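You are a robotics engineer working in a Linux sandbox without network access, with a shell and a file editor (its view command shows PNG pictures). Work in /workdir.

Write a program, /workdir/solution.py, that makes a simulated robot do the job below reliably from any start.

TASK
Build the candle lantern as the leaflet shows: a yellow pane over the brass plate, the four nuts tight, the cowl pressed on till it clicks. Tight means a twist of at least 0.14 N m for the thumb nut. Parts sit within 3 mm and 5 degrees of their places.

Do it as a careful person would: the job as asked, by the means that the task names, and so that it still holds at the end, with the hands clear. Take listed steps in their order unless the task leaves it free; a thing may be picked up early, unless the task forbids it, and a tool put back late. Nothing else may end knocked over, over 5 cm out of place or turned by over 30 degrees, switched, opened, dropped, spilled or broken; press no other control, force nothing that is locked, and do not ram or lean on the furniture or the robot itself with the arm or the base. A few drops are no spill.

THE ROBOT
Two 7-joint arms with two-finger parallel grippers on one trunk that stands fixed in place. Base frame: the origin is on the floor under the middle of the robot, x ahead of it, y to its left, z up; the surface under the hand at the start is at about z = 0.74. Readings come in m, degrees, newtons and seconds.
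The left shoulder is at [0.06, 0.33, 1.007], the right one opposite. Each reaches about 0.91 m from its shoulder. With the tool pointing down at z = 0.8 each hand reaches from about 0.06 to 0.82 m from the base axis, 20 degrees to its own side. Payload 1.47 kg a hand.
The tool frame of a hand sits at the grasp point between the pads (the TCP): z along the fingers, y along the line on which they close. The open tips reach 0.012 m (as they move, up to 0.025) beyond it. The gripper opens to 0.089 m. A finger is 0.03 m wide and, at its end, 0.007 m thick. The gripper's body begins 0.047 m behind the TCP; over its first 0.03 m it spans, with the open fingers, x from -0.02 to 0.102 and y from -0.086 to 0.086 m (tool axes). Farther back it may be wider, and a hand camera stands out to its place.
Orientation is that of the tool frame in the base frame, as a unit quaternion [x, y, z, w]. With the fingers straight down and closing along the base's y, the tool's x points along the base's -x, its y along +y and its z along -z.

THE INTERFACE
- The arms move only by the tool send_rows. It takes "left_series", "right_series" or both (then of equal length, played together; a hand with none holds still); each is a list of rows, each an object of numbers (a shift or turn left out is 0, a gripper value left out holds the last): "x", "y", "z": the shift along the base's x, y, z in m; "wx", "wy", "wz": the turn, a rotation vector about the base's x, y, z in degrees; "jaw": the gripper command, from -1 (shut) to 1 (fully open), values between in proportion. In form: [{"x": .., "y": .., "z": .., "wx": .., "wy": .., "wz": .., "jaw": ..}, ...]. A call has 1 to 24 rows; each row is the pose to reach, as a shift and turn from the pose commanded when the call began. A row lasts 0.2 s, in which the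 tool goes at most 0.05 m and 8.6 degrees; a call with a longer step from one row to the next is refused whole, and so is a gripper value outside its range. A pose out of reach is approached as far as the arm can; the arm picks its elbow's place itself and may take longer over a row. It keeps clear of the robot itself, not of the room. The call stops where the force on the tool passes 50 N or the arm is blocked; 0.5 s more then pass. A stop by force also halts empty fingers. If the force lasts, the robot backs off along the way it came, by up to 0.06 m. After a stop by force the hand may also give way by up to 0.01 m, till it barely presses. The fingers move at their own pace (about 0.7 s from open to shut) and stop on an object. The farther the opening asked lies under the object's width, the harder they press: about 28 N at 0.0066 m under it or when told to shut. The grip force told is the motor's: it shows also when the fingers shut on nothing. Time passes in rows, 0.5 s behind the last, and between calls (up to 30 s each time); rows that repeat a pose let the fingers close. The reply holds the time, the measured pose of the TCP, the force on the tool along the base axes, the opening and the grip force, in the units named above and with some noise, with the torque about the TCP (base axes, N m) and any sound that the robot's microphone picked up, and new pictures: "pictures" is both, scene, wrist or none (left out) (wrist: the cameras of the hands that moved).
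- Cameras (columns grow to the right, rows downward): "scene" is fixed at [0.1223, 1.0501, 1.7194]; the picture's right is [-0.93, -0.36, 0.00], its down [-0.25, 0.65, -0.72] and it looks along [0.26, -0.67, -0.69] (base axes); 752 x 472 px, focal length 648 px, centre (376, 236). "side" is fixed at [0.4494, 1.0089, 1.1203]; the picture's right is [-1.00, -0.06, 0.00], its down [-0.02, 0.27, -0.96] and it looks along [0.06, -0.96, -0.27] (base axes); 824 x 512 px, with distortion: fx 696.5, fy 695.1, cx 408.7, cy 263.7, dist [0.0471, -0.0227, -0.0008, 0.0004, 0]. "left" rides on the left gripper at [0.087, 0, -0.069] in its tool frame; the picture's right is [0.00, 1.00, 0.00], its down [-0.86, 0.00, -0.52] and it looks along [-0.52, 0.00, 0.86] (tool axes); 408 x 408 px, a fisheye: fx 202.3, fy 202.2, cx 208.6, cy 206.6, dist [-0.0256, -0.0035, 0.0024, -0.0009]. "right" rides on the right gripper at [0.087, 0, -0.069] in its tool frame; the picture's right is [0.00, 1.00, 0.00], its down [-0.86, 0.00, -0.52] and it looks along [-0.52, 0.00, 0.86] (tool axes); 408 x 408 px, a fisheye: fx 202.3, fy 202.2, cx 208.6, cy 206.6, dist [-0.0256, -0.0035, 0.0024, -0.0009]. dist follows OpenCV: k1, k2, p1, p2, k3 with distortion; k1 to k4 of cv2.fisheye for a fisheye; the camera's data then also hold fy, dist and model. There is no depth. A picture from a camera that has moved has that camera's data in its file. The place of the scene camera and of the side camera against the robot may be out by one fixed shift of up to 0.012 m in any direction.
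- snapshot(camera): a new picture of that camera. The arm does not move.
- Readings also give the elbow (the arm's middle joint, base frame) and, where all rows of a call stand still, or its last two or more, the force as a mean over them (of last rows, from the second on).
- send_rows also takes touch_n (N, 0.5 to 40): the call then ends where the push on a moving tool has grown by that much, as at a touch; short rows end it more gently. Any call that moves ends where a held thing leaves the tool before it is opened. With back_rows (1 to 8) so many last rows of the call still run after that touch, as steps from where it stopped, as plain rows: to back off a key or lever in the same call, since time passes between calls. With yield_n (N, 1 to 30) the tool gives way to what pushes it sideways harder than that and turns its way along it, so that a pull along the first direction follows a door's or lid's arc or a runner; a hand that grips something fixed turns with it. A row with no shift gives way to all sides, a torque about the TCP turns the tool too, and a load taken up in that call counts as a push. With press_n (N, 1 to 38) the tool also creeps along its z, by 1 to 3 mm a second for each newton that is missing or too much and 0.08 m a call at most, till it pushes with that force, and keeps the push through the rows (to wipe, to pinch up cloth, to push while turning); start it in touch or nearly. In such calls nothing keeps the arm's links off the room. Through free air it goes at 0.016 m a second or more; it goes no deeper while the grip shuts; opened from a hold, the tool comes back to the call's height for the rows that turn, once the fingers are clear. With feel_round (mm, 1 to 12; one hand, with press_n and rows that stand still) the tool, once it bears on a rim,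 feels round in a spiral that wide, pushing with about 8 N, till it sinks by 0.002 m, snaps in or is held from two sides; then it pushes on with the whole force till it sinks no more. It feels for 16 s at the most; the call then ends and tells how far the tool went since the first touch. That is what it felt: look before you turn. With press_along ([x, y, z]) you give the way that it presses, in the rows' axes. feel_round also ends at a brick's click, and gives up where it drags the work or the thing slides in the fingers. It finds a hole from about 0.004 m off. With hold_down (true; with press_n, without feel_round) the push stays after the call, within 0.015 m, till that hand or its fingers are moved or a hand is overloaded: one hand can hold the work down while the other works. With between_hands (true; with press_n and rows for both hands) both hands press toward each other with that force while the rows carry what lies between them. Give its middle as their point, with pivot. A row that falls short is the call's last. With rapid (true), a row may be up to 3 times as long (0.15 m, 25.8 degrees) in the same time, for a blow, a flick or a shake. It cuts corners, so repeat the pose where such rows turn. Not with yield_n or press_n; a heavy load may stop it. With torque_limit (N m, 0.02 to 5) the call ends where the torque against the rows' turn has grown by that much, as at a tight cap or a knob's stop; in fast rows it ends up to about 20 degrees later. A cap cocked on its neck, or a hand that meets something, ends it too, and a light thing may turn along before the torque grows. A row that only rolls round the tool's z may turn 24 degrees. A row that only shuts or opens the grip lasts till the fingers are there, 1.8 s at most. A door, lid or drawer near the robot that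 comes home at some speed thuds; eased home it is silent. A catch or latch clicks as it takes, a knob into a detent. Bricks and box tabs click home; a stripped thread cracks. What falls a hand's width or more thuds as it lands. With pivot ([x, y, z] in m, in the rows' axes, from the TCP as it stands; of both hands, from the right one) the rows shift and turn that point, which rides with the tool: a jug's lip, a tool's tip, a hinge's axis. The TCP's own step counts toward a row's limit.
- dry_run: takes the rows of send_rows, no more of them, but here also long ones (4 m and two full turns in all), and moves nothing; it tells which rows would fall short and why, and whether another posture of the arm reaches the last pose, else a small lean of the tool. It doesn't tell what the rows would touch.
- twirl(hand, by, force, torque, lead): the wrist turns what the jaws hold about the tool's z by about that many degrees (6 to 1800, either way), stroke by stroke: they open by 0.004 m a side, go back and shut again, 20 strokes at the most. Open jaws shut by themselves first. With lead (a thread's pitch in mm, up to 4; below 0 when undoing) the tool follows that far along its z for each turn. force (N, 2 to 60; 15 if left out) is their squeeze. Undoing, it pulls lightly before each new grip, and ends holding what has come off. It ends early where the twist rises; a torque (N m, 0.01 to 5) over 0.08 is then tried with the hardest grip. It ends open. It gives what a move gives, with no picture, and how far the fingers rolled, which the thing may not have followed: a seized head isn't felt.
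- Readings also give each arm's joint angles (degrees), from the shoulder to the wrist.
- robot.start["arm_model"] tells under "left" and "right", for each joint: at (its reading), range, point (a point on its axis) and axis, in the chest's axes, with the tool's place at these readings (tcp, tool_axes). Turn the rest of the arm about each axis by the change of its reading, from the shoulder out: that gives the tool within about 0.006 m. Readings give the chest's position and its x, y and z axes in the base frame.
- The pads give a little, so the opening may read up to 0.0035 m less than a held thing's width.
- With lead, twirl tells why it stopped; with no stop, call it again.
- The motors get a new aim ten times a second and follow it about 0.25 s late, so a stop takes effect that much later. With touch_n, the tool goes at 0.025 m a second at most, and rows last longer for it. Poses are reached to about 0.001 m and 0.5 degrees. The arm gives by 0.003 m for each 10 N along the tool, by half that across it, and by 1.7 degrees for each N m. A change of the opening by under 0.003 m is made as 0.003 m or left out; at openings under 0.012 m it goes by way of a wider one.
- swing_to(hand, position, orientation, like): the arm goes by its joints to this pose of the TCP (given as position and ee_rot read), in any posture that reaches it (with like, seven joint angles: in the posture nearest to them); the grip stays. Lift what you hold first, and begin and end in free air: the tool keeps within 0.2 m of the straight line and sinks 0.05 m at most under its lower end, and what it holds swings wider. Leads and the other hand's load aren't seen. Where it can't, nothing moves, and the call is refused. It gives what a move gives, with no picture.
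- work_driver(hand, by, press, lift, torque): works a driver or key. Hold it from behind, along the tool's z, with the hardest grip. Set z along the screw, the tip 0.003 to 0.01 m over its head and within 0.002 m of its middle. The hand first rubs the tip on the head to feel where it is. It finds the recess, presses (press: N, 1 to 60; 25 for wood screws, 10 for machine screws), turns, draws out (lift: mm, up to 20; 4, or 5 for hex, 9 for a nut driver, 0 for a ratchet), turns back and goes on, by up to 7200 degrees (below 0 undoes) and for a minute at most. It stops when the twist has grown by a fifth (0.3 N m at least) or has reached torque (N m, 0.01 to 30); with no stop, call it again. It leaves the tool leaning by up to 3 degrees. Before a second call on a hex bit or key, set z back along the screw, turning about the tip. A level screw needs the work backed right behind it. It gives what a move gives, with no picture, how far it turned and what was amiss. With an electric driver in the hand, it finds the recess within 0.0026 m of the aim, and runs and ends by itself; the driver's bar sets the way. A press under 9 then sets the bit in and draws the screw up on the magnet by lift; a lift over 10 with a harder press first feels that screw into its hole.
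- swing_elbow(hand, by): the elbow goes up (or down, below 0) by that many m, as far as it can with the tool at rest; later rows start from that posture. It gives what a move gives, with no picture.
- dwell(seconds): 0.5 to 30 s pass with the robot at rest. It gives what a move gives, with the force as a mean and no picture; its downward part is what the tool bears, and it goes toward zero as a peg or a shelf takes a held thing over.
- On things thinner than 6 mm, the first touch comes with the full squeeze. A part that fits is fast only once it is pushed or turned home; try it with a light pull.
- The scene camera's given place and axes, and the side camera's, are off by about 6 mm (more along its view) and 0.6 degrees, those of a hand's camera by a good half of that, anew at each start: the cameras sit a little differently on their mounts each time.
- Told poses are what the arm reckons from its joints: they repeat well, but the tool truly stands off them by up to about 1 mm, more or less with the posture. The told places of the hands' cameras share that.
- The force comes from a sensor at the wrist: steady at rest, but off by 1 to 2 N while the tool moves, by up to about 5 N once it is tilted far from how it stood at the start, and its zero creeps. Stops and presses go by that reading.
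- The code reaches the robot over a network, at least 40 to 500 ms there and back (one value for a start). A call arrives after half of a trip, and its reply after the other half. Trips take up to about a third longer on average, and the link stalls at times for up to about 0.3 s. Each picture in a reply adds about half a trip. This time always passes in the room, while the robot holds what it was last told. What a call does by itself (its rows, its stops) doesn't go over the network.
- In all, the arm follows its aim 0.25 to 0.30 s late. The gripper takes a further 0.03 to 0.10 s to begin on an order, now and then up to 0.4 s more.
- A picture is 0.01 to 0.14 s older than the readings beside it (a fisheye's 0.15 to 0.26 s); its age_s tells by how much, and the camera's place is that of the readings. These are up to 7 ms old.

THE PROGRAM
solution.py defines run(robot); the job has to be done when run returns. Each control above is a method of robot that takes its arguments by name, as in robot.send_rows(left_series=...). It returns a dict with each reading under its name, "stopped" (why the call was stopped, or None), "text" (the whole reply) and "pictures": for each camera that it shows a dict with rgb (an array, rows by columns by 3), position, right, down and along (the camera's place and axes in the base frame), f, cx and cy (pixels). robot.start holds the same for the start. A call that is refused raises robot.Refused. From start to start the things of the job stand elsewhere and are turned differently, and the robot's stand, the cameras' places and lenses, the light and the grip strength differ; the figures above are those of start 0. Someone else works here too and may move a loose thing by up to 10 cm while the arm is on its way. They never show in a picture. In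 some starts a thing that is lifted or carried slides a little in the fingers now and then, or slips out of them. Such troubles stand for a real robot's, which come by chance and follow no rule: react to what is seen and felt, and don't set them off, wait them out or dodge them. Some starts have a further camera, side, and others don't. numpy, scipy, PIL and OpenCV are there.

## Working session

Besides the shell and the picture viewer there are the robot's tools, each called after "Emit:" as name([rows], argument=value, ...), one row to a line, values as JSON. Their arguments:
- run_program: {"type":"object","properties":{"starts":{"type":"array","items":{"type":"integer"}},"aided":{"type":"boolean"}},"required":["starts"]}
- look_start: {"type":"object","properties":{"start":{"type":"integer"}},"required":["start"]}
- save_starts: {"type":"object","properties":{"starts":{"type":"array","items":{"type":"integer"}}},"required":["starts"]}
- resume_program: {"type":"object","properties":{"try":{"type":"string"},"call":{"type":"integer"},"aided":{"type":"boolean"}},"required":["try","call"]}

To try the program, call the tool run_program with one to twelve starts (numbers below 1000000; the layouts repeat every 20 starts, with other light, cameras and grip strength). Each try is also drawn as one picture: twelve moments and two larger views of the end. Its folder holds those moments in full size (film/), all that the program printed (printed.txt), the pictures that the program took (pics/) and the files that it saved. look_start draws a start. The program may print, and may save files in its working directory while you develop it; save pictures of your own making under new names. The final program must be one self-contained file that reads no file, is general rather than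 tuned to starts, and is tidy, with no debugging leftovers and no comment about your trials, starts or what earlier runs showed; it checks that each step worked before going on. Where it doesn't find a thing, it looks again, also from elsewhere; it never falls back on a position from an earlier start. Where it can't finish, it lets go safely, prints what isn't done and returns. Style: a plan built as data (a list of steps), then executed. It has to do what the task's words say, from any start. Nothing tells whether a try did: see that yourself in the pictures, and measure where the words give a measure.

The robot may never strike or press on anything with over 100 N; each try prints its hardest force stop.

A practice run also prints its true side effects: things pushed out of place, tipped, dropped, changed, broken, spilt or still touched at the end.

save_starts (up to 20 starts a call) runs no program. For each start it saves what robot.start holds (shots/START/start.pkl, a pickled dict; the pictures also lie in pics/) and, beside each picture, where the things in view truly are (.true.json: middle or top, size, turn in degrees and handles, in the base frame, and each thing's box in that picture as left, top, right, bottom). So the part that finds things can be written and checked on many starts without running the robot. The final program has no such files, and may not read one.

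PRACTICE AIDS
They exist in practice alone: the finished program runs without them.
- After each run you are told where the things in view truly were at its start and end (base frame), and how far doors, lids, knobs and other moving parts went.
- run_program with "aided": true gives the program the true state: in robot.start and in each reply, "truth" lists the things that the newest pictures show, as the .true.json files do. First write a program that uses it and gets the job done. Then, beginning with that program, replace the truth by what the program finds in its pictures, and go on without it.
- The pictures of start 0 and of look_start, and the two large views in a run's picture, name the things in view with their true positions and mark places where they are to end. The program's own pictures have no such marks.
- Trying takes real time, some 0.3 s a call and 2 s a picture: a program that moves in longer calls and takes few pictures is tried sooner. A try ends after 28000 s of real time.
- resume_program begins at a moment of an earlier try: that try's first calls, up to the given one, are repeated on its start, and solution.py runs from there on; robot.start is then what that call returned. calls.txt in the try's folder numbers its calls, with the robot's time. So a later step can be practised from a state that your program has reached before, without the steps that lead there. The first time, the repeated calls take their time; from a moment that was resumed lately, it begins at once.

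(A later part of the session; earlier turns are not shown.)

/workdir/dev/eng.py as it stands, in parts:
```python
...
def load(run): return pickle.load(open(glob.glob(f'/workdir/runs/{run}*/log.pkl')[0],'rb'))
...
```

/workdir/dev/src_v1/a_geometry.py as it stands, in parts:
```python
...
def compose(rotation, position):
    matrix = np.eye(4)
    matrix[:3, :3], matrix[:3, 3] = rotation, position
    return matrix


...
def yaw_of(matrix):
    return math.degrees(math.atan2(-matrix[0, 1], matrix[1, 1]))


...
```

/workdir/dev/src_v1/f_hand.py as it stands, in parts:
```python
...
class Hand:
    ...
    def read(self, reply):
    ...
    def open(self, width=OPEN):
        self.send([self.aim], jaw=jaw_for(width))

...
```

```bash
cd /workdir && sed -n 330,630p src/h_builder.py; cat src/i_plan.py
```

```text
    def sight_held(self, view, part):
        """Find the part between the fingers, where it may have slid down."""
        others, down = self.scene(), -view.tool[2, :3]
        slides = np.arange(-12, (part.kind.height - part.kind.tips) / MM, 1.5) * MM
        places = [shifted(part.grasp, *(slide * down)) for slide in slides]
        pixels = pixels_over(view, np.vstack([apply(view.tool @ place, part.shape.corners()) for place in places]), (24, 140))
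        edges, tones = [], []
        for part.value in places:
            edges.append(likeness(view, part, others))
            tones.append(tones_on(view, part, others, pixels))
        scores = np.array(edges) + 20 * np.array([(tone - 0.5).sum() for tone in tones]) / (len(tones[np.abs(slides).argmin()]) + 20)
        beside = np.pad(scores, 2, "edge")      # the ends of a part make a sharp peak, its sides do not
        best = int(np.argmax(scores - 0.8 * np.maximum(beside[:-4], beside[4:]) - 0.5 * (np.abs(slides) > 2 * MM) - 20 * np.abs(slides)))
        slid = abs(slides[best]) > 2 * MM
        part.value = places[best] if slid else part.grasp
        part.expect((0.6 * MM, 0.4 * MM, 2 * MM if slid else 0.6 * MM), (0.12, 0.6 if slid else 0.25, 0.35), inverse(part.value))
        fit([(view, [part])], (), others, (2.5, 1.5, 1.0))
        view.load = [(part.shape, part.place(view))]
        dbg("held", "SLID" if slid else "", round(slides[best] * 1000), (part.value - part.grasp)[:3, 3] * 1000, part)

    def entrance(self, seat, place):
        """Where the place is, going by the tops of the one or two parts that take the new one."""
        hosts = sorted((part for part in self.lantern() if part.kind is seat.host), key=lambda part: apart(part.seat, place))[:2]
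        back = inverse(self.base.value)
        tops = [apply(back @ host.value, (0, 0, host.kind.height)) for host in hosts]
        feet = [host.seat[:3, 3] for host in hosts]
        if len(hosts) == 1:
            twist = yaw_of(back @ hosts[0].value @ inverse(hosts[0].seat))
        else:
            twist = math.degrees(np.cross(unit(feet[1] - feet[0]), unit(tops[1] - tops[0]))[2])
        return self.base.value @ pose(*np.mean(tops, 0)[:2], 0, twist) @ pose(*-np.mean(feet, 0)[:2]) @ place

    def aim(self, hand, seat, place):
        """Bring the held part close over its place; returns the tool's pose with it seated."""
        part, views = hand.held, []
        hover = seat.entry + 6 * MM - place[2, 3]
        for _ in range(5):
            views = views[-1:] + [hand.look()]
            self.sight_held(views[-1], part)
            if not self.sight_lantern(views):
                self.seek_lantern()
                self.travel(hand, self.base.value @ place @ inverse(part.value))
                views = []
                continue
            goal = self.entrance(seat, place) @ inverse(views[-1].slack.value @ shifted(part.value, x=part.kind.parallax))
            shift = goal[:3, 3] - hand.tool[:3, 3]
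            dbg("error", shift * 1000, difference(goal, hand.tool)[1])
            if -shift[2] < hover + 0.02 and np.linalg.norm(shift[:2]) < 3 * MM:
                return goal
            hand.move(at_height(goal, max(hand.aim[2, 3], goal[2, 3] + hover)))
            hand.lower([(goal[2, 3] + hover, 0.01)], TOUCH)
        raise Trouble(f"the {part.kind.name} cannot be lined up")

    def insert(self, hand, seat, place):
        """Lower the held part into its place. Where it meets an edge, it is set down beside that, or feels its way."""
        part = hand.held
        self.travel(hand, self.base.value @ place @ inverse(part.value))
        corners, rim = part.shape.corners(), seat.entry - place[2, 3] - seat.proud
        edge = -math.inf        # the greatest height at which the hand has been stopped

        def sunk():
            """Whether the part is in, allowing for a slide in the fingers that the camera has not shown."""
            short = hand.tool[2, 3] - seated - seat.proud
            dbg("lowered, short", short * 1000, hand.force, hand.torque, bool(hand.stopped))
            return short < np.clip(0.45 * rim, 1.6 * MM, 0.03) or edge - hand.tool[2, 3] > max(rim - 1.5 * MM, 2 * MM)

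        for hops, feels in tactics(part.kind):
            goal = self.aim(hand, seat, place)
            foot = apply(part.value, corners[corners[:, 2] < corners[:, 2].min() + 0.1 * MM])
            seated, slid = goal[2, 3], max(0.0, (part.value - part.grasp)[2, 3])
            entry = seated + seat.entry - place[2, 3]
            legs = [(entry + 1.5 * MM, 2 * MM), (entry - 4.5 * MM, 0.7 * MM), (seated + 5 * MM, 0.01), (seated - slid - 4 * MM, 1.5 * MM)]
            for x, y, yaw in hops:
                hand.settle(at_height(goal @ pose(x * MM, y * MM, 0, yaw), max(entry, edge) + 5 * MM), foot)
                hand.lower(legs, 3.0)
                edge = max(edge, hand.tool[2, 3])
                if feels and not sunk():
                    hand.feel(3 * MM)
                    hand.lower(legs[2:], 3.0)
                if sunk() and (part.kind is not POST or self.find_pocket(hand, seated)):
                    return
                hand.move(at_height(hand.aim, max(entry, edge) + 5 * MM), 0.007)
        raise Trouble(f"the {part.kind.name} does not go in")

    def find_pocket(self, hand, seated):
        """Work a post that is down its rod into the square pocket; seated is the hand's height to be expected then."""
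        if -1.2 * MM < hand.tool[2, 3] - seated < 0.8 * MM or hand.feel(1.5 * MM) > 2 * MM:
            return True
        above, plate = shifted(hand.aim, z=5 * MM), None
        for twist in (12.0, 0.0, 2.0, -2.0):        # turned askew, it tells the height of the plate
            hand.move(at_height(hand.aim, above[2, 3]), 0.007)
            hand.move(above @ pose(yaw=twist))
            hand.lower([(above[2, 3] - 12 * MM, MM)], 3.0)
            dbg("lowered, pocket", (hand.tool[2, 3] - seated) * 1000)
            if plate is None:
                plate = hand.tool[2, 3]
            elif plate - hand.tool[2, 3] > 2 * MM or hand.feel(1.5 * MM) > 2 * MM:
                return True
        return False

    def press(self, hand, force):
        """Push down with this force and ease off again; returns whether there was a click."""
        hand.heard = ""
        hand.lower([(hand.tool[2, 3] - force * 0.9 * MM, 1.5 * MM)], force)
        dbg("pushed", hand.tool[:3, 3] * 1000, hand.force, say(hand.reply))
        for _ in range(6):
            hand.send([shifted(hand.aim, z=max(0.0, hand.force[2]) * 0.4 * MM)] * 2)
            if hand.force[2] < 4.0:
                break
        dbg("pressed", "snap" in hand.heard, hand.force)
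        return "snap" in hand.heard

    def confirm(self, hand, part):
        """Look whether the part sits in its place; if that is not plain at once, from all sides."""
        views = [self.look_beside(hand, hand.aim, 0.04)]
        if not self.sight_lantern(views):
            self.seek_lantern()
        share = cover(views, part, self.scene(part))
        dbg("confirm", part, round(share, 2), offset_from(self.base.value @ part.seat, part.value) * S6)
        if part.support > 0.55 and part.support + share > 0.8:
            return
        views = self.look_around(part.middle)
        self.sight_lantern(views)
        part.expect(3 * MM, 4)
        self.refine(views, [part])
        off = offset_from(self.base.value @ part.seat, part.value)
        dbg("NOTE confirm", part, off * S6)
        if part.support < 0.4 or np.linalg.norm(off[:3]) > 2.8 * MM or np.degrees(np.linalg.norm(off[3:])) > 4:
            raise Lost(f"the {part.kind.name} is not in its place", part)

    def choose(self, seat):
        """A part for the seat and a way to it; the part is first set down nearer if no hand reaches both."""
        def suits(place):
            way = self.ways(Part(seat.kind, place), places)
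            return way.cost < 6 and way.hand.reaches(at_height(place @ way.grip.place, self.travel_height(way.grip.place[2, 3])), EASY_REACH)

        for _ in range(3):
            parts, places = self.loose(seat.kind), [self.base.value @ place for place in seat.places()]
            if not parts:
                raise Lost(f"no {seat.kind.name} is to be found")
            way, part = min(((self.ways(part, places), part) for part in parts), key=lambda pair: pair[0].cost)
            if way.hand:
                return way, part
            part = min(parts, key=lambda part: apart(part.value, self.base.value))
            self.relay(part, suits, range(0, 360, 45))
        raise Trouble(f"no hand can bring the {seat.kind.name} to its place")

    def install(self, seat):
        """See that the seat has its part, and return that."""
        if self.occupant(seat):
            return self.occupant(seat)
        way, part = self.choose(seat)
        place = seat.places()[way.index]
        dbg("STEP", seat.kind.name, "-", "-", way.hand.name, way.cost)
        self.pick(way, part)
        self.insert(way.hand, seat, place)
        if seat.push:
            part.fast = self.press(way.hand, seat.push)
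        self.release(way.hand)
        part.seat = shifted(place, z=0.0 if part.fast else seat.proud)
        part.value = self.base.value @ part.seat
        self.confirm(way.hand, part)
        return part

    def go_to(self, part):
        """The way to grip a part on the lantern."""
        way = self.ways(part, [part.value])
        if not way.hand:
            raise Trouble(f"no hand reaches the {part.kind.name}")
        return way

    def tighten(self, seat):
        """Turn the nut down, stroke by stroke, until the twist says that it is tight."""
        nut = self.install(seat)
        way = self.go_to(nut)
        hand, idle = way.hand, []
        self.reach_for(hand, nut, way.grip)
        centre = shifted(hand.aim, z=-nut.seat[2, 3])
        before, turned = self.base.value, 0.0  # dev

        def regrip():
            """Go back by eighths of a turn, which brings the pads onto flats again."""
            hand.open(NUT.width + 10 * MM)
            hand.twist(-45 * ((STROKE - hand.wrist) // 45), 23)
            idle.append(hand.torque[2])
            hand.move(downward(*centre[:2, 3], centre[2, 3] + max(nut.seat[2, 3], seat.place[2, 3] + 2 * MM), yaw_of(hand.tool)))
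            idle.append(hand.torque[2])
            self.grasp(hand, nut, way.grip)

        for _ in range(16):
            regrip()
            start = hand.wrist
            if not nut.fast:
                hand.twist(start + STROKE, 12.6, press_n=HOLD, torque_limit=0.1)
            turned += start - hand.wrist  # dev
            nut.seat = at_height(nut.seat, max(seat.place[2, 3], nut.seat[2, 3] - PITCH * (start - hand.wrist) / 360))
            if hand.stopped or nut.fast:
                regrip()
                nut.fast = self.draw_up(hand, np.mean(idle[-6:]))
                if nut.fast:
                    break
        hand.open(NUT.width + 10 * MM)
        if not nut.fast:
            raise Trouble("the nut does not get tight")
        nut.seat = at_height(nut.seat, seat.place[2, 3])
        self.confirm(hand, nut)
        dbg("NOTE nut", nut.fast, round(turned), offset_from(before, self.base.value)[[0, 1, 5]] * S6[[0, 1, 5]])

    def draw_up(self, hand, idle):
        """Turn on in small steps until a little after the twist, read at rest, is that of a tight nut."""
        twists = []
        gaps = []  # dev
        for _ in range(30):
            hand.send([hand.aim @ pose(yaw=angle) for angle in (1, 2, 3, 3)], press_n=HOLD)
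            twists.append(hand.torque[2] - idle)
            gaps.append(hand.gap)  # dev
            if len(twists) > 4 and np.mean(twists[-5:-2]) > TWIST:
                dbg("drawn", " ".join(f"{t * 100:.0f}/{g * 1000 - 20:.1f}" for t, g in zip(twists, gaps)))
                return True
        dbg("drawn NOT", " ".join(f"{t * 100:.0f}/{g * 1000 - 20:.1f}" for t, g in zip(twists, gaps)))
        return False

    def click(self, seat):
        """If the cowl has not clicked in the fingers, push it home with the fingertips on its dome."""
        cowl = self.install(seat)
        if cowl.fast:
            return
        way = self.go_to(cowl)
        hand = way.hand
        self.travel(hand, cowl.value @ way.grip.place, jaw=-1.0)
        self.sight([hand.look()], cowl, 2 * MM)
        goal = at_height(cowl.value @ way.grip.place, cowl.top + tip_reach(0.0))
        self.travel(hand, goal)
        hand.lower([(goal[2, 3] + 8 * MM, 0.01), (goal[2, 3] - 0.012, MM)], TOUCH)
        cowl.fast = self.press(hand, 35)
        if not cowl.fast:
            raise Trouble("the cowl does not click")
        cowl.seat = seat.place
        self.confirm(hand, cowl)

    def bring_base(self):
        """See that the hand that serves the racks reaches all over the base."""
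        rack = np.mean([part.middle for part in self.loose(POST, *PANES)], 0)
        hand = min(self.hands, key=lambda hand: math.dist(hand.shoulder, rack))

        def suits(place, limit=EASY_REACH):
            return all(hand.stretch(downward(*apply(place, (x, y, 0))[:2], self.travel_height(0.08), 0)) < limit for x, y in CORNERS)

        for _ in range(3):
            if BASE in self.missing():
                raise Lost("the base is not to be found")
            base = next(part for part in self.parts if part.kind is BASE)
            if suits(base.value, FULL_REACH - 5 * MM) and not base.astray:
                self.base, base.seat = base, np.eye(4)
                return self.find_plate(base.views)
            self.relay(base, suits, (0,))
        raise Trouble("the base does not stay within reach")

    # Getting over a trouble

    def free(self, hand):
        self.rise(hand)
        if hand.held:
            self.set_aside(hand)

    def recover(self, trouble):
        """Free the hands, and find out afresh what has changed."""
        lost = isinstance(trouble, Lost)
        if lost and trouble.part in self.parts and not any(hand.held is trouble.part for hand in self.hands):
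            self.parts.remove(trouble.part)
        for hand in self.hands:
            self.free(hand)
        if lost:
            self.seek(trouble.spot)

    def withdraw(self):
        """Put down whatever is still held, and take the hands clear."""
        for hand in self.hands:
                self.free(hand)
                self.park(hand)

    def carry_out(self, step):
        """Do the step, and after a trouble put things in order and try again."""
        trouble = None
        for _ in range(8):
            try:
                if trouble:
                    self.recover(trouble)
                self.tidy()
                return step.action(self, *step.arguments)
            except Exception as new:
                dbg("TROUBLE", type(new).__name__, new, "" if isinstance(new, Trouble) else _tb.format_exc())
                print(f"Trouble in step '{step.name}': {new}.")
                trouble = new
        raise trouble


# ---------------------------------------------------------------------------
# The plan
# ---------------------------------------------------------------------------

RECESS, POCKET = 13 * MM, 13 * MM
POST_TOP = POCKET + POST_LENGTH
FRAME_TOP = POST_TOP + FRAME_THICKNESS
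HOOD_FOOT = FRAME_TOP - 6.5 * MM
COWL_FOOT = HOOD_FOOT + 41 * MM


@dataclass
class Step:
    name: str
    action: object
    arguments: tuple = ()


def make_plan():
    """The leaflet's steps, in the frame of a base whose brass plate is on its -y side."""
    def fit_in(name, *seat):
        return Step(name, Builder.install, (Seat(*seat),))

    plan = [Step("the parts found", Builder.find_kit),
            Step("the base within reach, its brass plate found", Builder.bring_base),
            fit_in("the dish into the recess", DISH, pose(z=RECESS), PLATE_TOP),
            fit_in("the candle into the dish", CANDLE, pose(z=RECESS + 3 * MM), RECESS + 16 * MM, DISH)]
    for i, (x, y) in enumerate(CORNERS):
        plan.append(fit_in(f"post {i + 1} over its rod", POST, pose(x, y, POCKET, 180 + 90 * i), ROD_TOP))
    for i, (kind, yaw) in enumerate([(YELLOW_PANE, 0), (YELLOW_PANE, 180), (TEAL_PANE, 90), (TEAL_PANE, 270)]):
        plan.append(fit_in(f"{kind.name} {i % 2 + 1} into its grooves", kind, pose(yaw=yaw) @ pose(0, -ROD, PLATE_TOP), POST_TOP, POST))
    plan.append(fit_in("the frame over the rods", FRAME, pose(z=POST_TOP), ROD_TOP))
    for i, (x, y) in enumerate(CORNERS[::2] + CORNERS[1::2]):
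        plan.append(fit_in(f"nut {i + 1} onto its rod", NUT, pose(x, y, FRAME_TOP), ROD_TOP, BASE, 5 * MM))
        plan.append(Step(f"nut {i + 1} tight", Builder.tighten, plan[-1].arguments))
    plan.append(fit_in("the hood into the frame", HOOD, pose(z=HOOD_FOOT), FRAME_TOP, FRAME))
    plan.append(fit_in("the cowl onto the chimney", COWL, pose(z=COWL_FOOT), HOOD_FOOT + 50 * MM, HOOD, 1.5 * MM, 25.0))
    plan.append(Step("the cowl clicked home", Builder.click, plan[-1].arguments))
    return plan


def run(robot):
    builder, plan = Builder(robot), make_plan()
    if STATE: restore(builder, STATE); plan = plan[STATE["step"]:]  # dev
    try:
        while plan:
            keep(builder, len(make_plan()) - len(plan))  # dev
            builder.carry_out(plan[0])
            plan.pop(0)
    except Exception as trouble:
        print(f"Stopped, as {trouble}. Not done: " + "; ".join(step.name for step in plan))
    finally:
        builder.withdraw()
```

```bash
cd /workdir && cat dev/eng.py | head -60; cat dev/t48.py; cat dev/harness.py; sed -n 50,72p runs/036_start270/calls.txt | cut -c1-150; ls runs/036_start270/pics | head -40
```

```text
import pickle,json,glob,sys,time
def dbg(*a): pass
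S6=None
for f in sorted(glob.glob('/workdir/src/*.py')): exec(open(f).read())
S6=np.array([1e3,1e3,1e3,57.3,57.3,57.3])
np.set_printoptions(suppress=True,precision=2,linewidth=200)
def load(run): return pickle.load(open(glob.glob(f'/workdir/runs/{run}*/log.pkl')[0],'rb'))
def logview(L,i,mount,hand=None):
    r=L[i][2]; hand=hand or [h for h in r['pictures'] if h in('left','right')][0]; p=r['pictures'][hand]
    j=i
    while hand+'_position' not in L[j][2]: j-=1
    axes=Rotation.from_matrix(np.c_[p['right'],p['down'],p['along']]).as_matrix()
    return View(p,compose(axes@MOUNT[:3,:3].T,L[j][2][hand+'_position']),mount[hand] if isinstance(mount,dict) else mount,L[j][2][hand+'_finger_gap'])
def raw(L,i,box=None,size=500):
    r=L[i][2]; im=np.asarray(list(r['pictures'].values())[0]['rgb'])[:,:,::-1]
    if box: im=im[box[1]-box[2]:box[1]+box[2],box[0]-box[2]:box[0]+box[2]]
    im=cv2.resize(im,(size,size),interpolation=cv2.INTER_CUBIC); cv2.putText(im,str(i),(5,20),0,0.6,(255,255,255),2); return im
def draw(view,bodies,others=(),k=3,crop=True,size=None):
    im=cv2.resize(view.rgb[:,:,::-1],None,fx=k,fy=k,interpolation=cv2.INTER_CUBIC).clip(0,255).astype(np.uint8); allp=[]
    for e in edges_of(view,bodies,others):
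        px=e.locate()[1]; allp.append(px)
        for p,b in zip(px,e.border):
            q=np.round((p+0.5)*k-0.5).astype(int); cv2.circle(im,(int(q[0]),int(q[1])),0 if k<5 else 1,(0,255,0) if b else (255,255,0),-1)
    if crop and allp:
        a=np.vstack(allp); c=(a.min(0)+a.max(0))/2; r=(a.max(0)-a.min(0)).max()/2+8
        x0,y0=np.maximum((c-r)*k,0).astype(int); im=im[y0:y0+int(2*r*k),x0:x0+int(2*r*k)]
    return cv2.resize(im,(size,size),interpolation=cv2.INTER_CUBIC) if size else im
def sheet(ims,cols,name='a'):
    h=max(i.shape[0] for i in ims); w=max(i.shape[1] for i in ims); rows=-(-len(ims)//cols)
    S=np.zeros((rows*h,cols*w,3),np.uint8)
    for n,i in enumerate(ims): S[n//cols*h:n//cols*h+i.shape[0],n%cols*w:n%cols*w+i.shape[1]]=i
    cv2.imwrite(f'/workdir/dev/{name}.png',S)
KINDS={k.name:k for k in list(globals().values()) if isinstance(k,Kind)}
def states(run): return pickle.load(open(glob.glob(f'/workdir/runs/{run}*/states.pkl')[0],'rb'))
def _fmt(a):
    if isinstance(a,Body):
        return f"[{getattr(getattr(a,'kind',None),'name','')} {(a.value[:3,3]*1000).round(2)} yaw {yaw_of(a.value):.2f} n {(a.value[:2,2]*57.3).round(2)} sup {a.support:.2f}/{a.count}]"
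    if isinstance(a,float): return f"{a:.4g}"
    return str(a)
def show(*a): print(" ".join(_fmt(x) for x in a))
TN={'lantern base':'base','candle dish':'dish','stub candle':'candle','grooved post':'post','yellow pane':'yellow pane','teal pane':'teal pane','top frame':'frame','copper hood':'hood','thumb nut':'nut'}
def truth(start):
    out={}
    for f in glob.glob(f'/workdir/shots/{start%20}/pics/*.true.json'):
        for t in json.load(open(f))['things']:
            if t['name'] in TN: out[(t['name'],*t['centre'])]=(KINDS[TN[t['name']]],pose(*t['centre'][:2],t['foot_top_z'][0],t['yaw']))
    return list(out.values())
def survey_views(d):
    L=pickle.load(open(d+'/log.pkl','rb')); M={h:Unknown(MOUNT,4*MM,0.4) for h in('left','right')}
    return [logview(L,i,M) for i in range(1,len(L)) if L[i][0]=='snapshot'],M
SURVEYS=sorted(glob.glob('/workdir/runs/013_*')+glob.glob('/workdir/runs/006_*'))
def startof(d): return int(d.split('start')[-1])
"""replay find_kit on recorded surveys with the pictures scaled: t48.py gainL gainR runs..."""
import sys,os
SRC=os.environ.get('SRC','src')
exec(open('/workdir/dev/eng.py').read().replace('/workdir/src/',f'/workdir/{SRC}/'))
import multiprocessing as mp
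G={'left':float(sys.argv[1]),'right':float(sys.argv[2])}
class R:
    def __init__(s,L): s.start=L[0][2]
    class Refused(Exception): pass
    def swing_to(s,**k): raise s.Refused
def one(d):
    L=pickle.load(open(d+'/log.pkl','rb')); b=Builder(R(L)); M={h.name:h.mount for h in b.hands}
    idx=[i for i in range(1,len(L)) if L[i][0]=='snapshot'][:8]
    if len(idx)<8: return d+f' SKIPPED {len(idx)} pictures'
    rng=np.random.default_rng(0)
    for i in idx:
        for c,p in L[i][2]['pictures'].items():
            a=np.asarray(p['rgb'],float)*G[c]
            if G[c]!=1: p['rgb']=np.clip(np.minimum(a,255)+rng.normal(0,1.5,a.shape),0,255).astype(np.uint8)
    b.survey=lambda:[logview(L,i,M) for i in idx]; b.look_from=lambda *a:[]
    try: b.find_kit(); msg=''
    except Trouble as e: msg=str(e)
    T=truth(startof(d)); out=[]; errs=[]
    def err(p): return min([math.dist(v[:2,3],p.value[:2,3]) for k,v in T if k is p.kind],default=1)
    for k in KIT:
        good=[p for p in b.parts if p.kind is k]
        wrong=[p for p in good if err(p)>0.012]; errs+=[err(p) for p in good if err(p)<=0.012]
        if len(wrong)>(k in(COWL,NUT)): out.append(f'WRONG {k.name}')
    if not any(p.kind is LEAFLET for p in b.parts): out.append('no leaflet')
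    gw=sum(abs(wrap(yaw_of(p.value)-yaw_of(min((v for k,v in T if k is POST),key=lambda v:apart(v,p.value)))))>20 for p in b.loose(POST)) if not msg else 0
    if gw: out.append(f'grooves {gw}')
    return d.split('start')[-1]+f" e{max(errs)*1e3:.1f} r{min(p.rating for p in b.loose(*KIT)):.2f} t{np.round(b.table[0],2)} "+msg+' '.join(out)
if __name__=='__main__':
    ds=[d for a in sys.argv[3:] for d in sorted(glob.glob(f'/workdir/runs/{a}*'))]
    with mp.Pool(2) as p: print(G,' | '.join(p.map(one,ds)),flush=True)

import pickle as _pk, time as _tm, traceback as _tb
S6=np.array([1e3,1e3,1e3,57.3,57.3,57.3])
_LOG=[]
def _fmt(a):
    if isinstance(a,Body):
        return f"[{getattr(getattr(a,'kind',None),'name','')} {(a.value[:3,3]*1000).round(2)} yaw {yaw_of(a.value):.2f} n {(a.value[:2,2]*57.3).round(2)} sup {a.support:.2f}/{a.count}]"
    if isinstance(a,float): return f"{a:.4g}"
    return str(a)
def dbg(*a): _LOG.append(f"{REC.n if REC else 0}: "+" ".join(_fmt(x) for x in a))
def say(r): return [l for l in r['text'].split('\n') if not l.startswith(('left_','right_','chest','t:')) and 'joints allow' not in l]
_STATES={}
def keep(b,i):
    _STATES[i]=dict(call=REC.n,parts=[(p.kind.name,p.value,p.seat) for p in b.parts],table=b.table,field=b.field,hands=[(h.mount.value,h.aim) for h in b.hands],start={k:REC.start[k] for k in('arm_model','chest position')})
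    dbg('KEEP',i)
def restore(b,st):
    K={k.name:k for k in globals().values() if isinstance(k,Kind)}
    b.parts=[]; b.table=st['table']; b.field=st['field']
    for n,v,seat in st['parts']: p=Part(K[n],v); p.seat=seat; b.parts.append(p)
    b.base=next((p for p in b.parts if p.kind is BASE and p.seat is not None),None)
    for h,(m,aim,*_) in zip(b.hands,st['hands']): h.mount.value=m; h.aim=aim
class _Rec:
    def __init__(s,r): s.r=r; s.start=r.start; s.Refused=r.Refused; s.log=[('start',{},r.start)]; s.n=0
    def __getattr__(s,k):
        f=getattr(s.r,k)
        def g(**kw):
            s.n+=1
            try: r=f(**kw)
            except s.Refused as e:
                s.log.append((k,kw,('refused',str(e)))); raise
            s.log.append((k,kw,r)); return r
        return g
_run=run
STATE=None
REC=None
def run(robot):
    global REC
    np.set_printoptions(suppress=True,precision=2,linewidth=200)
    REC=_Rec(robot); t=_tm.time()
    if STATE: REC.start={**STATE['start'],**REC.start}; REC.n=STATE['call']; REC.log=[('start',{},REC.start)]*(REC.n+1)
    try: _run(REC)
    except Exception: print(_tb.format_exc()[-700:])
    finally:
        _pk.dump(REC.log,open('log.pkl','wb')); _pk.dump(_STATES,open('states.pkl','wb')); open('dbg.txt','w').write("\n".join(_LOG)+"\n"); print('SLID',sum('SLID' in l for l in _LOG),'hops',sum('lowered' in l for l in _LOG),'calls',REC.n,'real',round(_tm.time()-t),'cpu',round(_tm.process_time()))
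50 119.7 s send_rows
51 120.1 s snapshot
52 122.8 s send_rows
53 123.2 s snapshot
54 126.9 s send_rows
55 127.2 s snapshot
56 130.9 s send_rows
57 131.3 s snapshot
58 141.0 s send_rows
59 141.4 s snapshot
60 144.8 s send_rows
61 148.2 s send_rows
62 151.4 s send_rows
63 152.7 s send_rows
64 154.7 s swing_to
65 155.9 s send_rows
66 156.3 s snapshot
67 160.1 s send_rows
68 160.4 s snapshot
69 164.1 s send_rows
70 164.4 s snapshot
71 179.2 s send_rows
72 179.5 s snapshot
000_left.json
000_left.png
000_right.json
000_right.png
000_scene.json
000_scene.png
000_side.json
000_side.png
009_left.json
009_left.png
012_left.json
012_left.png
014_left.json
014_left.png
017_left.json
017_left.png
026_right.json
026_right.png
029_right.json
029_right.png
031_right.json
031_right.png
035_right.json
035_right.png
046_left.json
046_left.png
050_left.json
050_left.png
067_left.json
067_left.png
069_left.json
069_left.png
072_left.json
072_left.png
074_left.json
074_left.png
077_left.json
077_left.png
085_left.json
085_left.png
```

```bash
cd /workdir && grep -n -E "TROUBLE|NOTE|gone|LOST" runs/036_start265/dbg.txt | cut -c1-170 | head -30; echo; grep -n -E "TROUBLE|NOTE (confirm|hunt)|gone|LOST" runs/036_start274/dbg.txt | cut -c1-170 | head -20;  grep -n -E "dish" runs/036_start265/dbg.txt | cut -c1-190 | head -20
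```

```text
241:411: NOTE nut True 2146 [ 0.76 -1.13 -1.12]
273:503: NOTE nut True 2069 [ 1.01 -2.39 -2.33]
302:581: TROUBLE Lost the nut is not between the fingers 
303:593: LANTERN LOST [ [483.08 108.5  740.57] yaw 77.61 n [0.03 0.11] sup 0.14/2484]
306:608: NOTE hunt [nut [448.62  67.64 866.53] yaw -124.14 n [26.47 39.04] sup 0.56/197] tilt 125 0.42 0.29  
307:618: NOTE hunt [nut [452.86  74.52 871.92] yaw 174.77 n [-0.42  0.1 ] sup 0.68/339] tilt 180 0.57 0.31  
308:618: NOTE retrieve [nut [452.86  74.52 871.92] yaw 174.77 n [-0.42  0.1 ] sup 0.68/339] 3.966 left odd 0 0
315:634: TROUBLE Lost the nut slipped out of the fingers 
317:644: NOTE hunt [nut [450.33  77.27 871.63] yaw -70.94 n [0.6  0.53] sup 0.82/204] tilt 179 0.72 0.56  
318:654: NOTE hunt [nut [450.38  77.4  871.41] yaw 169.53 n [0.82 1.03] sup 0.65/347] tilt 179 0.57 0.57  
319:654: NOTE retrieve [nut [450.38  77.4  871.41] yaw 169.53 n [0.82 1.03] sup 0.65/347] 4.134 right odd 0 1
325:670: TROUBLE Lost the nut slipped out of the fingers 
326:681: NOTE hunt [nut [ 489.19 -180.59  871.59] yaw 100.27 n [-1.89  1.21] sup 0.77/204] tilt 178 0.68 0.65 unsteady 
327:691: NOTE hunt [nut [ 410.22 -229.97  871.33] yaw -81.28 n [-2.48 16.2 ] sup 0.75/292] tilt 163 0.64 0.53 unsteady 
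328:691: NOTE retrieve [nut [ 410.22 -229.97  871.33] yaw -81.28 n [-2.48 16.2 ] sup 0.75/292] 5.006 right odd 0 17
332:701: TROUBLE Lost the nut is not between the fingers 
333:716: NOTE hunt [nut [ 360.5  -141.62  871.82] yaw 166.21 n [14.97 -3.68] sup 0.73/164] tilt 164 0.62 0.55 unsteady 
334:728: NOTE hunt [nut [ 363.06 -141.64  871.48] yaw 166.25 n [-0.85  0.55] sup 0.71/362] tilt 179 0.61 0.56 unsteady 
335:728: NOTE retrieve [nut [ 363.06 -141.64  871.48] yaw 166.25 n [-0.85  0.55] sup 0.71/362] 3.435 right odd 0 1
341:740: TROUBLE Lost the nut slipped out of the fingers 
342:751: gone [hood [ 305.18 -180.46  740.72] yaw -8.90 n [ 0.08 -0.  ] sup 0.14/894]
343:751: NOTE hunt [hood [ 273.44 -197.77  740.05] yaw 176.65 n [0. 0.] sup 0.53/630] tilt 0 0.44 0.35  
344:766: NOTE hunt [hood [ 280.76 -197.97  740.18] yaw -93.07 n [-0.02  0.02] sup 0.88/1633] tilt 0 0.88 0.78  
345:766: NOTE hunt [nut [ 459.75 -155.37  871.37] yaw -2.81 n [0.03 1.96] sup 0.73/198] tilt 178 0.64 0.63 unsteady 
346:776: NOTE hunt [nut [ 460.05 -155.04  871.62] yaw -2.80 n [-0.88  0.56] sup 0.70/364] tilt 179 0.62 0.51 unsteady 
347:776: NOTE retrieve [nut [ 460.05 -155.04  871.62] yaw -2.80 n [-0.88  0.56] sup 0.70/364] 3.443 left odd 0 1
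354:792: TROUBLE Lost the nut slipped out of the fingers 
355:801: NOTE hunt [nut [ 486.65 -153.43  870.96] yaw -148.12 n [-1.86  0.45] sup 0.62/208] tilt 178 0.54 0.64 unsteady 
356:811: NOTE hunt [nut [ 486.6  -153.61  871.05] yaw -148.12 n [-1.07  1.35] sup 0.75/360] tilt 178 0.66 0.69 unsteady 
357:811: NOTE retrieve [nut [ 486.6  -153.61  871.05] yaw -148.12 n [-1.07  1.35] sup 0.75/360] 3.514 right odd 0 2

47:104: NOTE confirm [dish [547.57 -13.93 751.02] yaw -31.89 n [ 9.96 -1.61] sup 0.60/178] [-2.95 -0.64 -2.28 -3.94  9.29 -0.01]
48:104: TROUBLE Lost the dish is not in its place 
51:118: NOTE hunt [dish [550.34 -14.43 772.36] yaw -21.33 n [-0.  0.] sup 0.75/283] tilt 180 0.69 1.15  
52:128: NOTE hunt [dish [550.52 -14.43 772.32] yaw -21.33 n [-0.    0.01] sup 0.73/419] tilt 180 0.67 1.06  
87:208: NOTE confirm [dish [550.54 -14.31 745.34] yaw -152.27 n [-2.13 -0.13] sup 0.69/137] [-0.28 -0.44 -8.07  0.77  1.86 -0.02]
88:208: TROUBLE Lost the dish is not in its place 
90:219: gone [nut [395.28 137.33 740.12] yaw -0.50 n [0. 0.] sup 0.77/93]
91:219: NOTE hunt [dish [550.   -14.64 772.05] yaw 91.93 n [ 0. -0.] sup 0.88/288] tilt 180 0.82 1.3  
92:229: NOTE hunt [dish [550.2  -14.74 772.03] yaw -121.68 n [-0.  0.] sup 0.92/415] tilt 180 0.85 1.28  
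93:229: NOTE hunt [nut [391.32 140.48 757.  ] yaw 133.00 n [ 33.44 -35.86] sup 0.74/81] tilt 121 0.5 0.11  
94:243: NOTE hunt [nut [395.46 137.31 739.68] yaw -145.94 n [ 0. -0.] sup 0.85/285] tilt 0 0.77 0.69  
145:347: NOTE confirm [candle [549.19 -14.34 758.98] yaw -2.22 n [ 2.34 -0.73] sup 0.88/153] [-1.38  0.38  2.42  0.74  2.43 -0.01]
146:347: TROUBLE Lost the candle is not in its place 
148:357: NOTE hunt [candle [549.94 -15.05 767.01] yaw -126.20 n [ 0.02 -0.01] sup 0.55/237] tilt 0 0.51 1.08  
149:367: NOTE hunt [candle [551.36 -14.41 813.9 ] yaw -18.81 n [0.01 0.05] sup 0.49/365] tilt 180 0.45 1  
9:27: recognise dish 0.51 0.16x 0.18x 0.09x 0.13x
21:30: STEP dish - - left 2.911
22:37: sight [dish [302.67 -55.33 740.08] yaw -0.50 n [-0.01  0.  ] sup 0.82/91] 1 [-0.31  0.78  0.18]
23:40: sight [dish [302.65 -55.49 740.64] yaw -0.50 n [-0.02 -0.02] sup 0.86/300] 1 [-0.02 -0.17  0.56]
25:43: LIFT dish 107.7 [ 0.3  -0.06  0.77]
26:47: held  0 [ 0.21  0.5  -0.27] [dish [ 0.16  0.5  29.29] yaw 105.00 n [0.13 0.02] sup 0.71/178]
29:50: held  0 [ 0.45  0.54 -0.51] [dish [ 0.4   0.54 29.05] yaw 105.00 n [0.22 0.01] sup 0.84/183]
35:59: confirm [dish [478.38 107.86 753.19] yaw 50.23 n [-0.04  0.1 ] sup 0.81/91] 1 [-0.26 -0.15  0.06  0.   -0.   -0.01]
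```

```bash
cd /workdir && sed -n 236,322p runs/036_start265/dbg.txt | cut -c1-200; cat runs/036_start265/printed.txt | head -5
```

```text
389: shut 0.0204 [ 0.1  0.3 -0.5]
394: shut 0.0204 [0.3 0.6 0.4]
406: drawn 7/0.4 5/0.4 8/0.4 8/0.4 13/0.4 10/0.4 13/0.4 13/0.4 17/0.4 20/0.4 25/0.8 22/0.8
411: lantern [base [479.91 110.29 739.96] yaw 78.64 n [0.04 0.27] sup 0.76/98] 0.68
411: confirm [nut [443.23 163.96 852.93] yaw 48.63 n [0.04 0.27] sup 0.75/59] 0.78 [-1.24 -0.12  0.19 -0.   -0.   -0.01]
411: NOTE nut True 2146 [ 0.76 -1.13 -1.12]
411: KEEP 15
411: STEP nut - - right 2.945
416: sight [nut [309.23  17.41 739.91] yaw -0.50 n [0.01 0.  ] sup 0.77/47] 0.92 [ 0.03  0.8  -0.01]
419: sight [nut [309.85  17.22 739.95] yaw -0.50 n [0.01 0.  ] sup 0.79/119] 0.74 [ 0.62 -0.2   0.04]
422: shut 0.0204 [ 0.   0.4 -0.5]
422: LIFT nut 886.7 [0.31 0.02 0.77]
426: held  0 [-0.31  0.33  0.14] [nut [-0.46  0.33 29.29] yaw -105.00 n [0.12 0.01] sup 0.98/42]
426: lantern [base [479.87 109.38 740.1 ] yaw 79.45 n [-0.07  0.07] sup 0.68/130] 0.82
426: error [  0.09  -0.99 -43.6 ] [ 0.36 -0.08  0.6 ]
429: held  0 [-0.17  0.35  0.03] [nut [-0.32  0.35 29.18] yaw -105.00 n [0.15 0.01] sup 0.93/44]
429: lantern [base [479.86 109.27 740.25] yaw 79.56 n [-0.04 -0.02] sup 0.60/243] 0.87
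429: error [ -0.23  -0.24 -16.07] [ 0.47 -0.05 -0.01]
429: settled 0 0.2042 [ 0.47 -0.05 -0.01]
430: lowered, short -0.7348 [ 0.2  0.2 -0.4] [0.   0.04 0.04] True
434: lantern [base [479.35 109.28 740.14] yaw 79.46 n [-0.01  0.01] sup 0.77/111] 0.9
434: confirm [nut [516.17  55.6  858.09] yaw -40.54 n [-0.01  0.  ] sup 0.85/62] 0.1 [ 0.07 -0.01 -0.07 -0.    0.    0.  ]
434: KEEP 16
439: lantern [base [479.79 108.96 740.13] yaw 79.36 n [-0.04 -0.05] sup 0.65/97] 0.83
442: lantern [base [479.92 108.85 740.42] yaw 79.49 n [-0.08 -0.01] sup 0.71/258] 0.83
448: shut 0.0216 [ 0.2 -0.1 -0.2]
453: shut 0.0216 [0.7 0.1 0. ]
458: shut 0.0216 [ 0.7 -0.4 -0.2]
463: shut 0.0216 [ 1.  -0.1  0. ]
468: shut 0.0216 [ 1.  -0.6 -0.3]
473: shut 0.0212 [ 1.2  0.  -0.1]
478: shut 0.0204 [ 0.9 -0.2 -0.1]
483: shut 0.0204 [0.5 0.5 0.1]
488: shut 0.0204 [ 2.1 -1.1  0.2]
498: drawn 6/0.4 8/0.4 8/0.4 11/0.4 12/0.4 12/0.4 16/0.4 20/0.4 18/0.4 20/0.8
503: lantern [base [482.46 109.41 740.01] yaw 77.16 n [ 0.09 -0.02] sup 0.57/30] 0.72
503: confirm [nut [516.89  53.87 853.03] yaw -42.84 n [ 0.09 -0.02] sup 0.72/71] 0.76 [ 0.02 -0.56  0.09  0.   -0.    0.  ]
503: NOTE nut True 2069 [ 1.01 -2.39 -2.33]
503: KEEP 17
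503: STEP nut - - right 3.044
508: sight [nut [ 573.42 -261.    740.08] yaw -0.50 n [ 0. -0.] sup 0.88/48] 0.89 [ 0.16  0.47 -0.02]
511: sight [nut [ 573.31 -261.1   740.01] yaw -0.50 n [0. 0.] sup 0.86/121] 0.74 [-0.11 -0.1  -0.08]
514: shut 0.022 [ 0.5 -0.1 -0.6]
514: LIFT nut 1090 [ 0.57 -0.26  0.77]
518: held  -2 [-0.7   0.26  0.  ] [nut [-0.54  0.26 29.1 ] yaw -135.00 n [0.07 0.  ] sup 1.00/48]
518: lantern [base [482.48 109.15 740.1 ] yaw 77.03 n [ 0.01 -0.04] sup 0.93/27] 0.94
518: error [ -0.45  -0.35 -43.43] [ 0.02  0.09 -0.01]
521: held  -2 [-0.42  0.23 -0.2 ] [nut [-0.26  0.23 28.89] yaw -135.00 n [0.08 0.  ] sup 0.85/48]
521: lantern [base [482.3  109.09 740.26] yaw 76.99 n [ 0.01 -0.07] sup 1.00/38] 0.93
521: error [  0.46  -0.34 -15.68] [ 0.05  0.07 -0.03]
523: settled 2 0.07285 [-0.06  0.1  -0.03]
524: lowered, short -0.7214 [ 0.6 -0.2  0. ] [0.04 0.11 0.04] True
528: lantern [base [482.01 109.11 740.23] yaw 77.00 n [-0.09 -0.  ] sup 1.00/12] 0.93
528: confirm [nut [426.39  74.53 857.97] yaw 17.00 n [-0.09 -0.  ] sup 0.81/70] 0.74 [-0.27 -0.02 -0.18  0.   -0.    0.  ]
528: KEEP 18
530: lantern [base [482.37 108.76 739.99] yaw 76.92 n [-0.06 -0.03] sup 1.00/6] 0.89
533: lantern [base [482.46 108.82 740.04] yaw 76.89 n [-0.08 -0.07] sup 1.00/22] 0.91
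539: shut 0.0212 [ 0.3  0.  -0.1]
544: shut 0.0204 [ 0.3  0.2 -0.4]
549: shut 0.0204 [ 0.4 -0.1 -0.7]
554: shut 0.0204 [ 0.5 -0.6 -0.4]
559: shut 0.0204 [ 0.2  0.2 -0.2]
564: shut 0.0204 [ 0.1  0.6 -0.7]
569: shut 0.0204 [-0.2 -1.1 -0.2]
574: shut 0.0204 [-0.1 -2.2  0. ]
580: shut 0 [-0.1 -0.1 -0.3]
581: TROUBLE Lost the nut is not between the fingers 
593: LANTERN LOST [ [483.08 108.5  740.57] yaw 77.61 n [0.03 0.11] sup 0.14/2484]
597: unwound right [  48.   21.    2.   92.   -1.   67. -129.] [0.43 0.11 0.95] None
608: lantern [base [503.31 115.16 740.43] yaw 83.46 n [-0.07  0.01] sup 0.79/456] 0.86
608: NOTE hunt [nut [448.62  67.64 866.53] yaw -124.14 n [26.47 39.04] sup 0.56/197] tilt 125 0.42 0.29  
618: NOTE hunt [nut [452.86  74.52 871.92] yaw 174.77 n [-0.42  0.1 ] sup 0.68/339] tilt 180 0.57 0.31  
618: NOTE retrieve [nut [452.86  74.52 871.92] yaw 174.77 n [-0.42  0.1 ] sup 0.68/339] 3.966 left odd 0 0
625: unwound left [ 32.  -6.   3. 123.   0.  62.   2.] [0.42 0.08 0.97] None
627: sight [nut [451.56  75.98 871.92] yaw 174.77 n [-0.42  0.1 ] sup 0.48/50] 0.84 [-1.3   1.46  0.  ]
630: sight [nut [449.58  77.55 872.66] yaw 174.77 n [-0.42  0.1 ] sup 0.50/110] 0.75 [-1.98  1.57  0.74]
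633: shut 0.0204 [-0.1 -0.4 -0.3]
633: LIFT nut 1368 [0.45 0.08 0.89]
634: DROP nut 0 [0.45 0.08 0.91]
634: TROUBLE Lost the nut slipped out of the fingers 
644: lantern [base [502.99 116.29 740.59] yaw 81.82 n [-0.    0.07] sup 0.79/657] 0.84
644: NOTE hunt [nut [450.33  77.27 871.63] yaw -70.94 n [0.6  0.53] sup 0.82/204] tilt 179 0.72 0.56  
654: NOTE hunt [nut [450.38  77.4  871.41] yaw 169.53 n [0.82 1.03] sup 0.65/347] tilt 179 0.57 0.57  
654: NOTE retrieve [nut [450.38  77.4  871.41] yaw 169.53 n [0.82 1.03] sup 0.65/347] 4.134 right odd 0 1
660: sight [nut [450.61  76.79 871.31] yaw 169.53 n [0.82 1.03] sup 0.75/55] 0.71 [ 0.23 -0.61 -0.1 ]
663: sight [nut [450.74  76.65 871.07] yaw 169.53 n [0.82 1.02] sup 0.67/116] 0.73 [ 0.13 -0.14 -0.24]
666: shut 0.0204 [-0.1  0.2 -0.3]
gain right 1.65
Trouble in step 'nut 3 tight': the nut is not between the fingers.
Trouble in step 'nut 3 tight': the nut slipped out of the fingers.
Trouble in step 'nut 3 tight': the nut slipped out of the fingers.
Trouble in step 'nut 3 tight': the nut is not between the fingers.
```

```bash
cd /workdir && python - <<'E'
exec(open('dev/eng.py').read())
L=load('036_start265')
for i in range(563,583):
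    k,kw,r=L[i]
    if k!='send_rows': print(i,k); continue
    h='right'
    rows=kw.get('right_series') or kw.get('left_series')
    print(i,{a:b for a,b in kw.items() if 'series' not in a},len(rows),np.round(r[h+'_position'],4),'yaw %.1f'%yaw_of(compose(Rotation.from_quat(r[h+'_ee_rot']).as_matrix(),0.0)),'gap',r[h+'_finger_gap'],'F',r[h+'_contact_force'],'T',r[h+'_wrist_torque'],r['stopped'],r.get('heard'), 'j7',r[h+'_joint angles'][6])
E
ls runs/036_start265/film
```

```text
563 {} 2 [0.43 0.07 0.88] yaw 0.3 gap 0.0316 F [0.6, -0.1, -0.7] T [0.02, 0.11, 0.04] None None j7 -119.6
564 {} 2 [0.43 0.07 0.88] yaw 0.3 gap 0.0204 F [0.1, 0.6, -0.7] T [0.04, 0.03, 0.04] None None j7 -119.6
565 {'press_n': 7.0, 'torque_limit': 0.1} 22 [0.43 0.07 0.88] yaw 90.7 gap 0.0204 F [-2.0, -3.8, 7.7] T [-0.09, 0.17, 0.06] None None j7 137.4
566 {} 1 [0.43 0.07 0.88] yaw 90.7 gap 0.0316 F [0.4, 0.0, -0.7] T [0.0, 0.05, 0.04] None None j7 137.4
567 {} 12 [0.43 0.07 0.88] yaw 1.1 gap 0.0316 F [0.4, 0.0, -0.1] T [0.0, 0.01, 0.04] None None j7 -120.0
568 {} 2 [0.43 0.07 0.88] yaw 0.9 gap 0.0316 F [0.6, -0.2, -0.6] T [0.04, 0.08, 0.03] None None j7 -120.1
569 {} 2 [0.43 0.07 0.88] yaw 0.8 gap 0.0204 F [-0.2, -1.1, -0.2] T [0.01, 0.06, 0.03] None None j7 -120.1
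570 {'press_n': 7.0, 'torque_limit': 0.1} 22 [0.43 0.07 0.88] yaw 91.0 gap 0.0204 F [-0.9, -3.3, 7.1] T [-0.09, 0.21, 0.06] None None j7 137.1
571 {} 1 [0.43 0.07 0.88] yaw 91.0 gap 0.0316 F [0.4, -0.3, -0.4] T [0.05, 0.04, 0.03] None None j7 137.1
572 {} 12 [0.43 0.07 0.88] yaw 1.0 gap 0.032 F [-1.3, -1.3, 2.6] T [-0.08, 0.09, -0.01] None None j7 -120.1
573 {} 2 [0.43 0.07 0.88] yaw 0.7 gap 0.0316 F [0.7, -0.6, -0.8] T [0.01, 0.07, 0.04] None None j7 -120.2
574 {} 2 [0.43 0.07 0.88] yaw 0.6 gap 0.0204 F [-0.1, -2.2, 0.0] T [-0.01, 0.03, 0.02] None None j7 -120.0
575 {'press_n': 7.0, 'torque_limit': 0.1} 22 [0.43 0.08 0.88] yaw 90.6 gap 0.0204 F [-4.6, 0.0, 7.6] T [0.0, 0.16, 0.11] None None j7 137.0
576 {} 1 [0.42 0.08 0.88] yaw 90.6 gap 0.0316 F [0.4, -0.2, -0.8] T [0.04, 0.05, 0.04] None None j7 137.1
577 {} 12 [0.43 0.07 0.88] yaw 0.9 gap 0.032 F [-1.9, -2.7, 4.7] T [-0.14, -0.02, -0.02] None None j7 -120.6
578 {} 2 [0.43 0.07 0.88] yaw 0.8 gap 0.0316 F [-0.7, -0.8, -3.3] T [0.04, 0.08, 0.02] None None j7 -120.2
579 {} 2 [0.43 0.08 0.89] yaw 0.8 gap 0.0316 F [-0.4, -0.6, -0.9] T [0.03, 0.07, 0.02] None None j7 -120.3
580 {} 2 [0.43 0.07 0.89] yaw 0.8 gap 0.0 F [-0.1, -0.1, -0.3] T [0.03, 0.05, 0.04] None None j7 -120.4
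581 {} 1 [0.43 0.07 0.89] yaw 0.8 gap 0.038 F [0.2, -0.3, -0.5] T [0.05, 0.03, 0.03] None None j7 -120.4
582 {} 2 [0.43 0.07 0.92] yaw 0.8 gap 0.038 F [0.2, -0.2, -0.7] T [0.03, 0.03, 0.04] None None j7 -122.0
00_0s.png
01_53s.png
02_108s.png
03_174s.png
04_280s.png
05_457s.png
06_637s.png
07_875s.png
08_1079s.png
09_1344s.png
10_1571s.png
11_1927s.png
```

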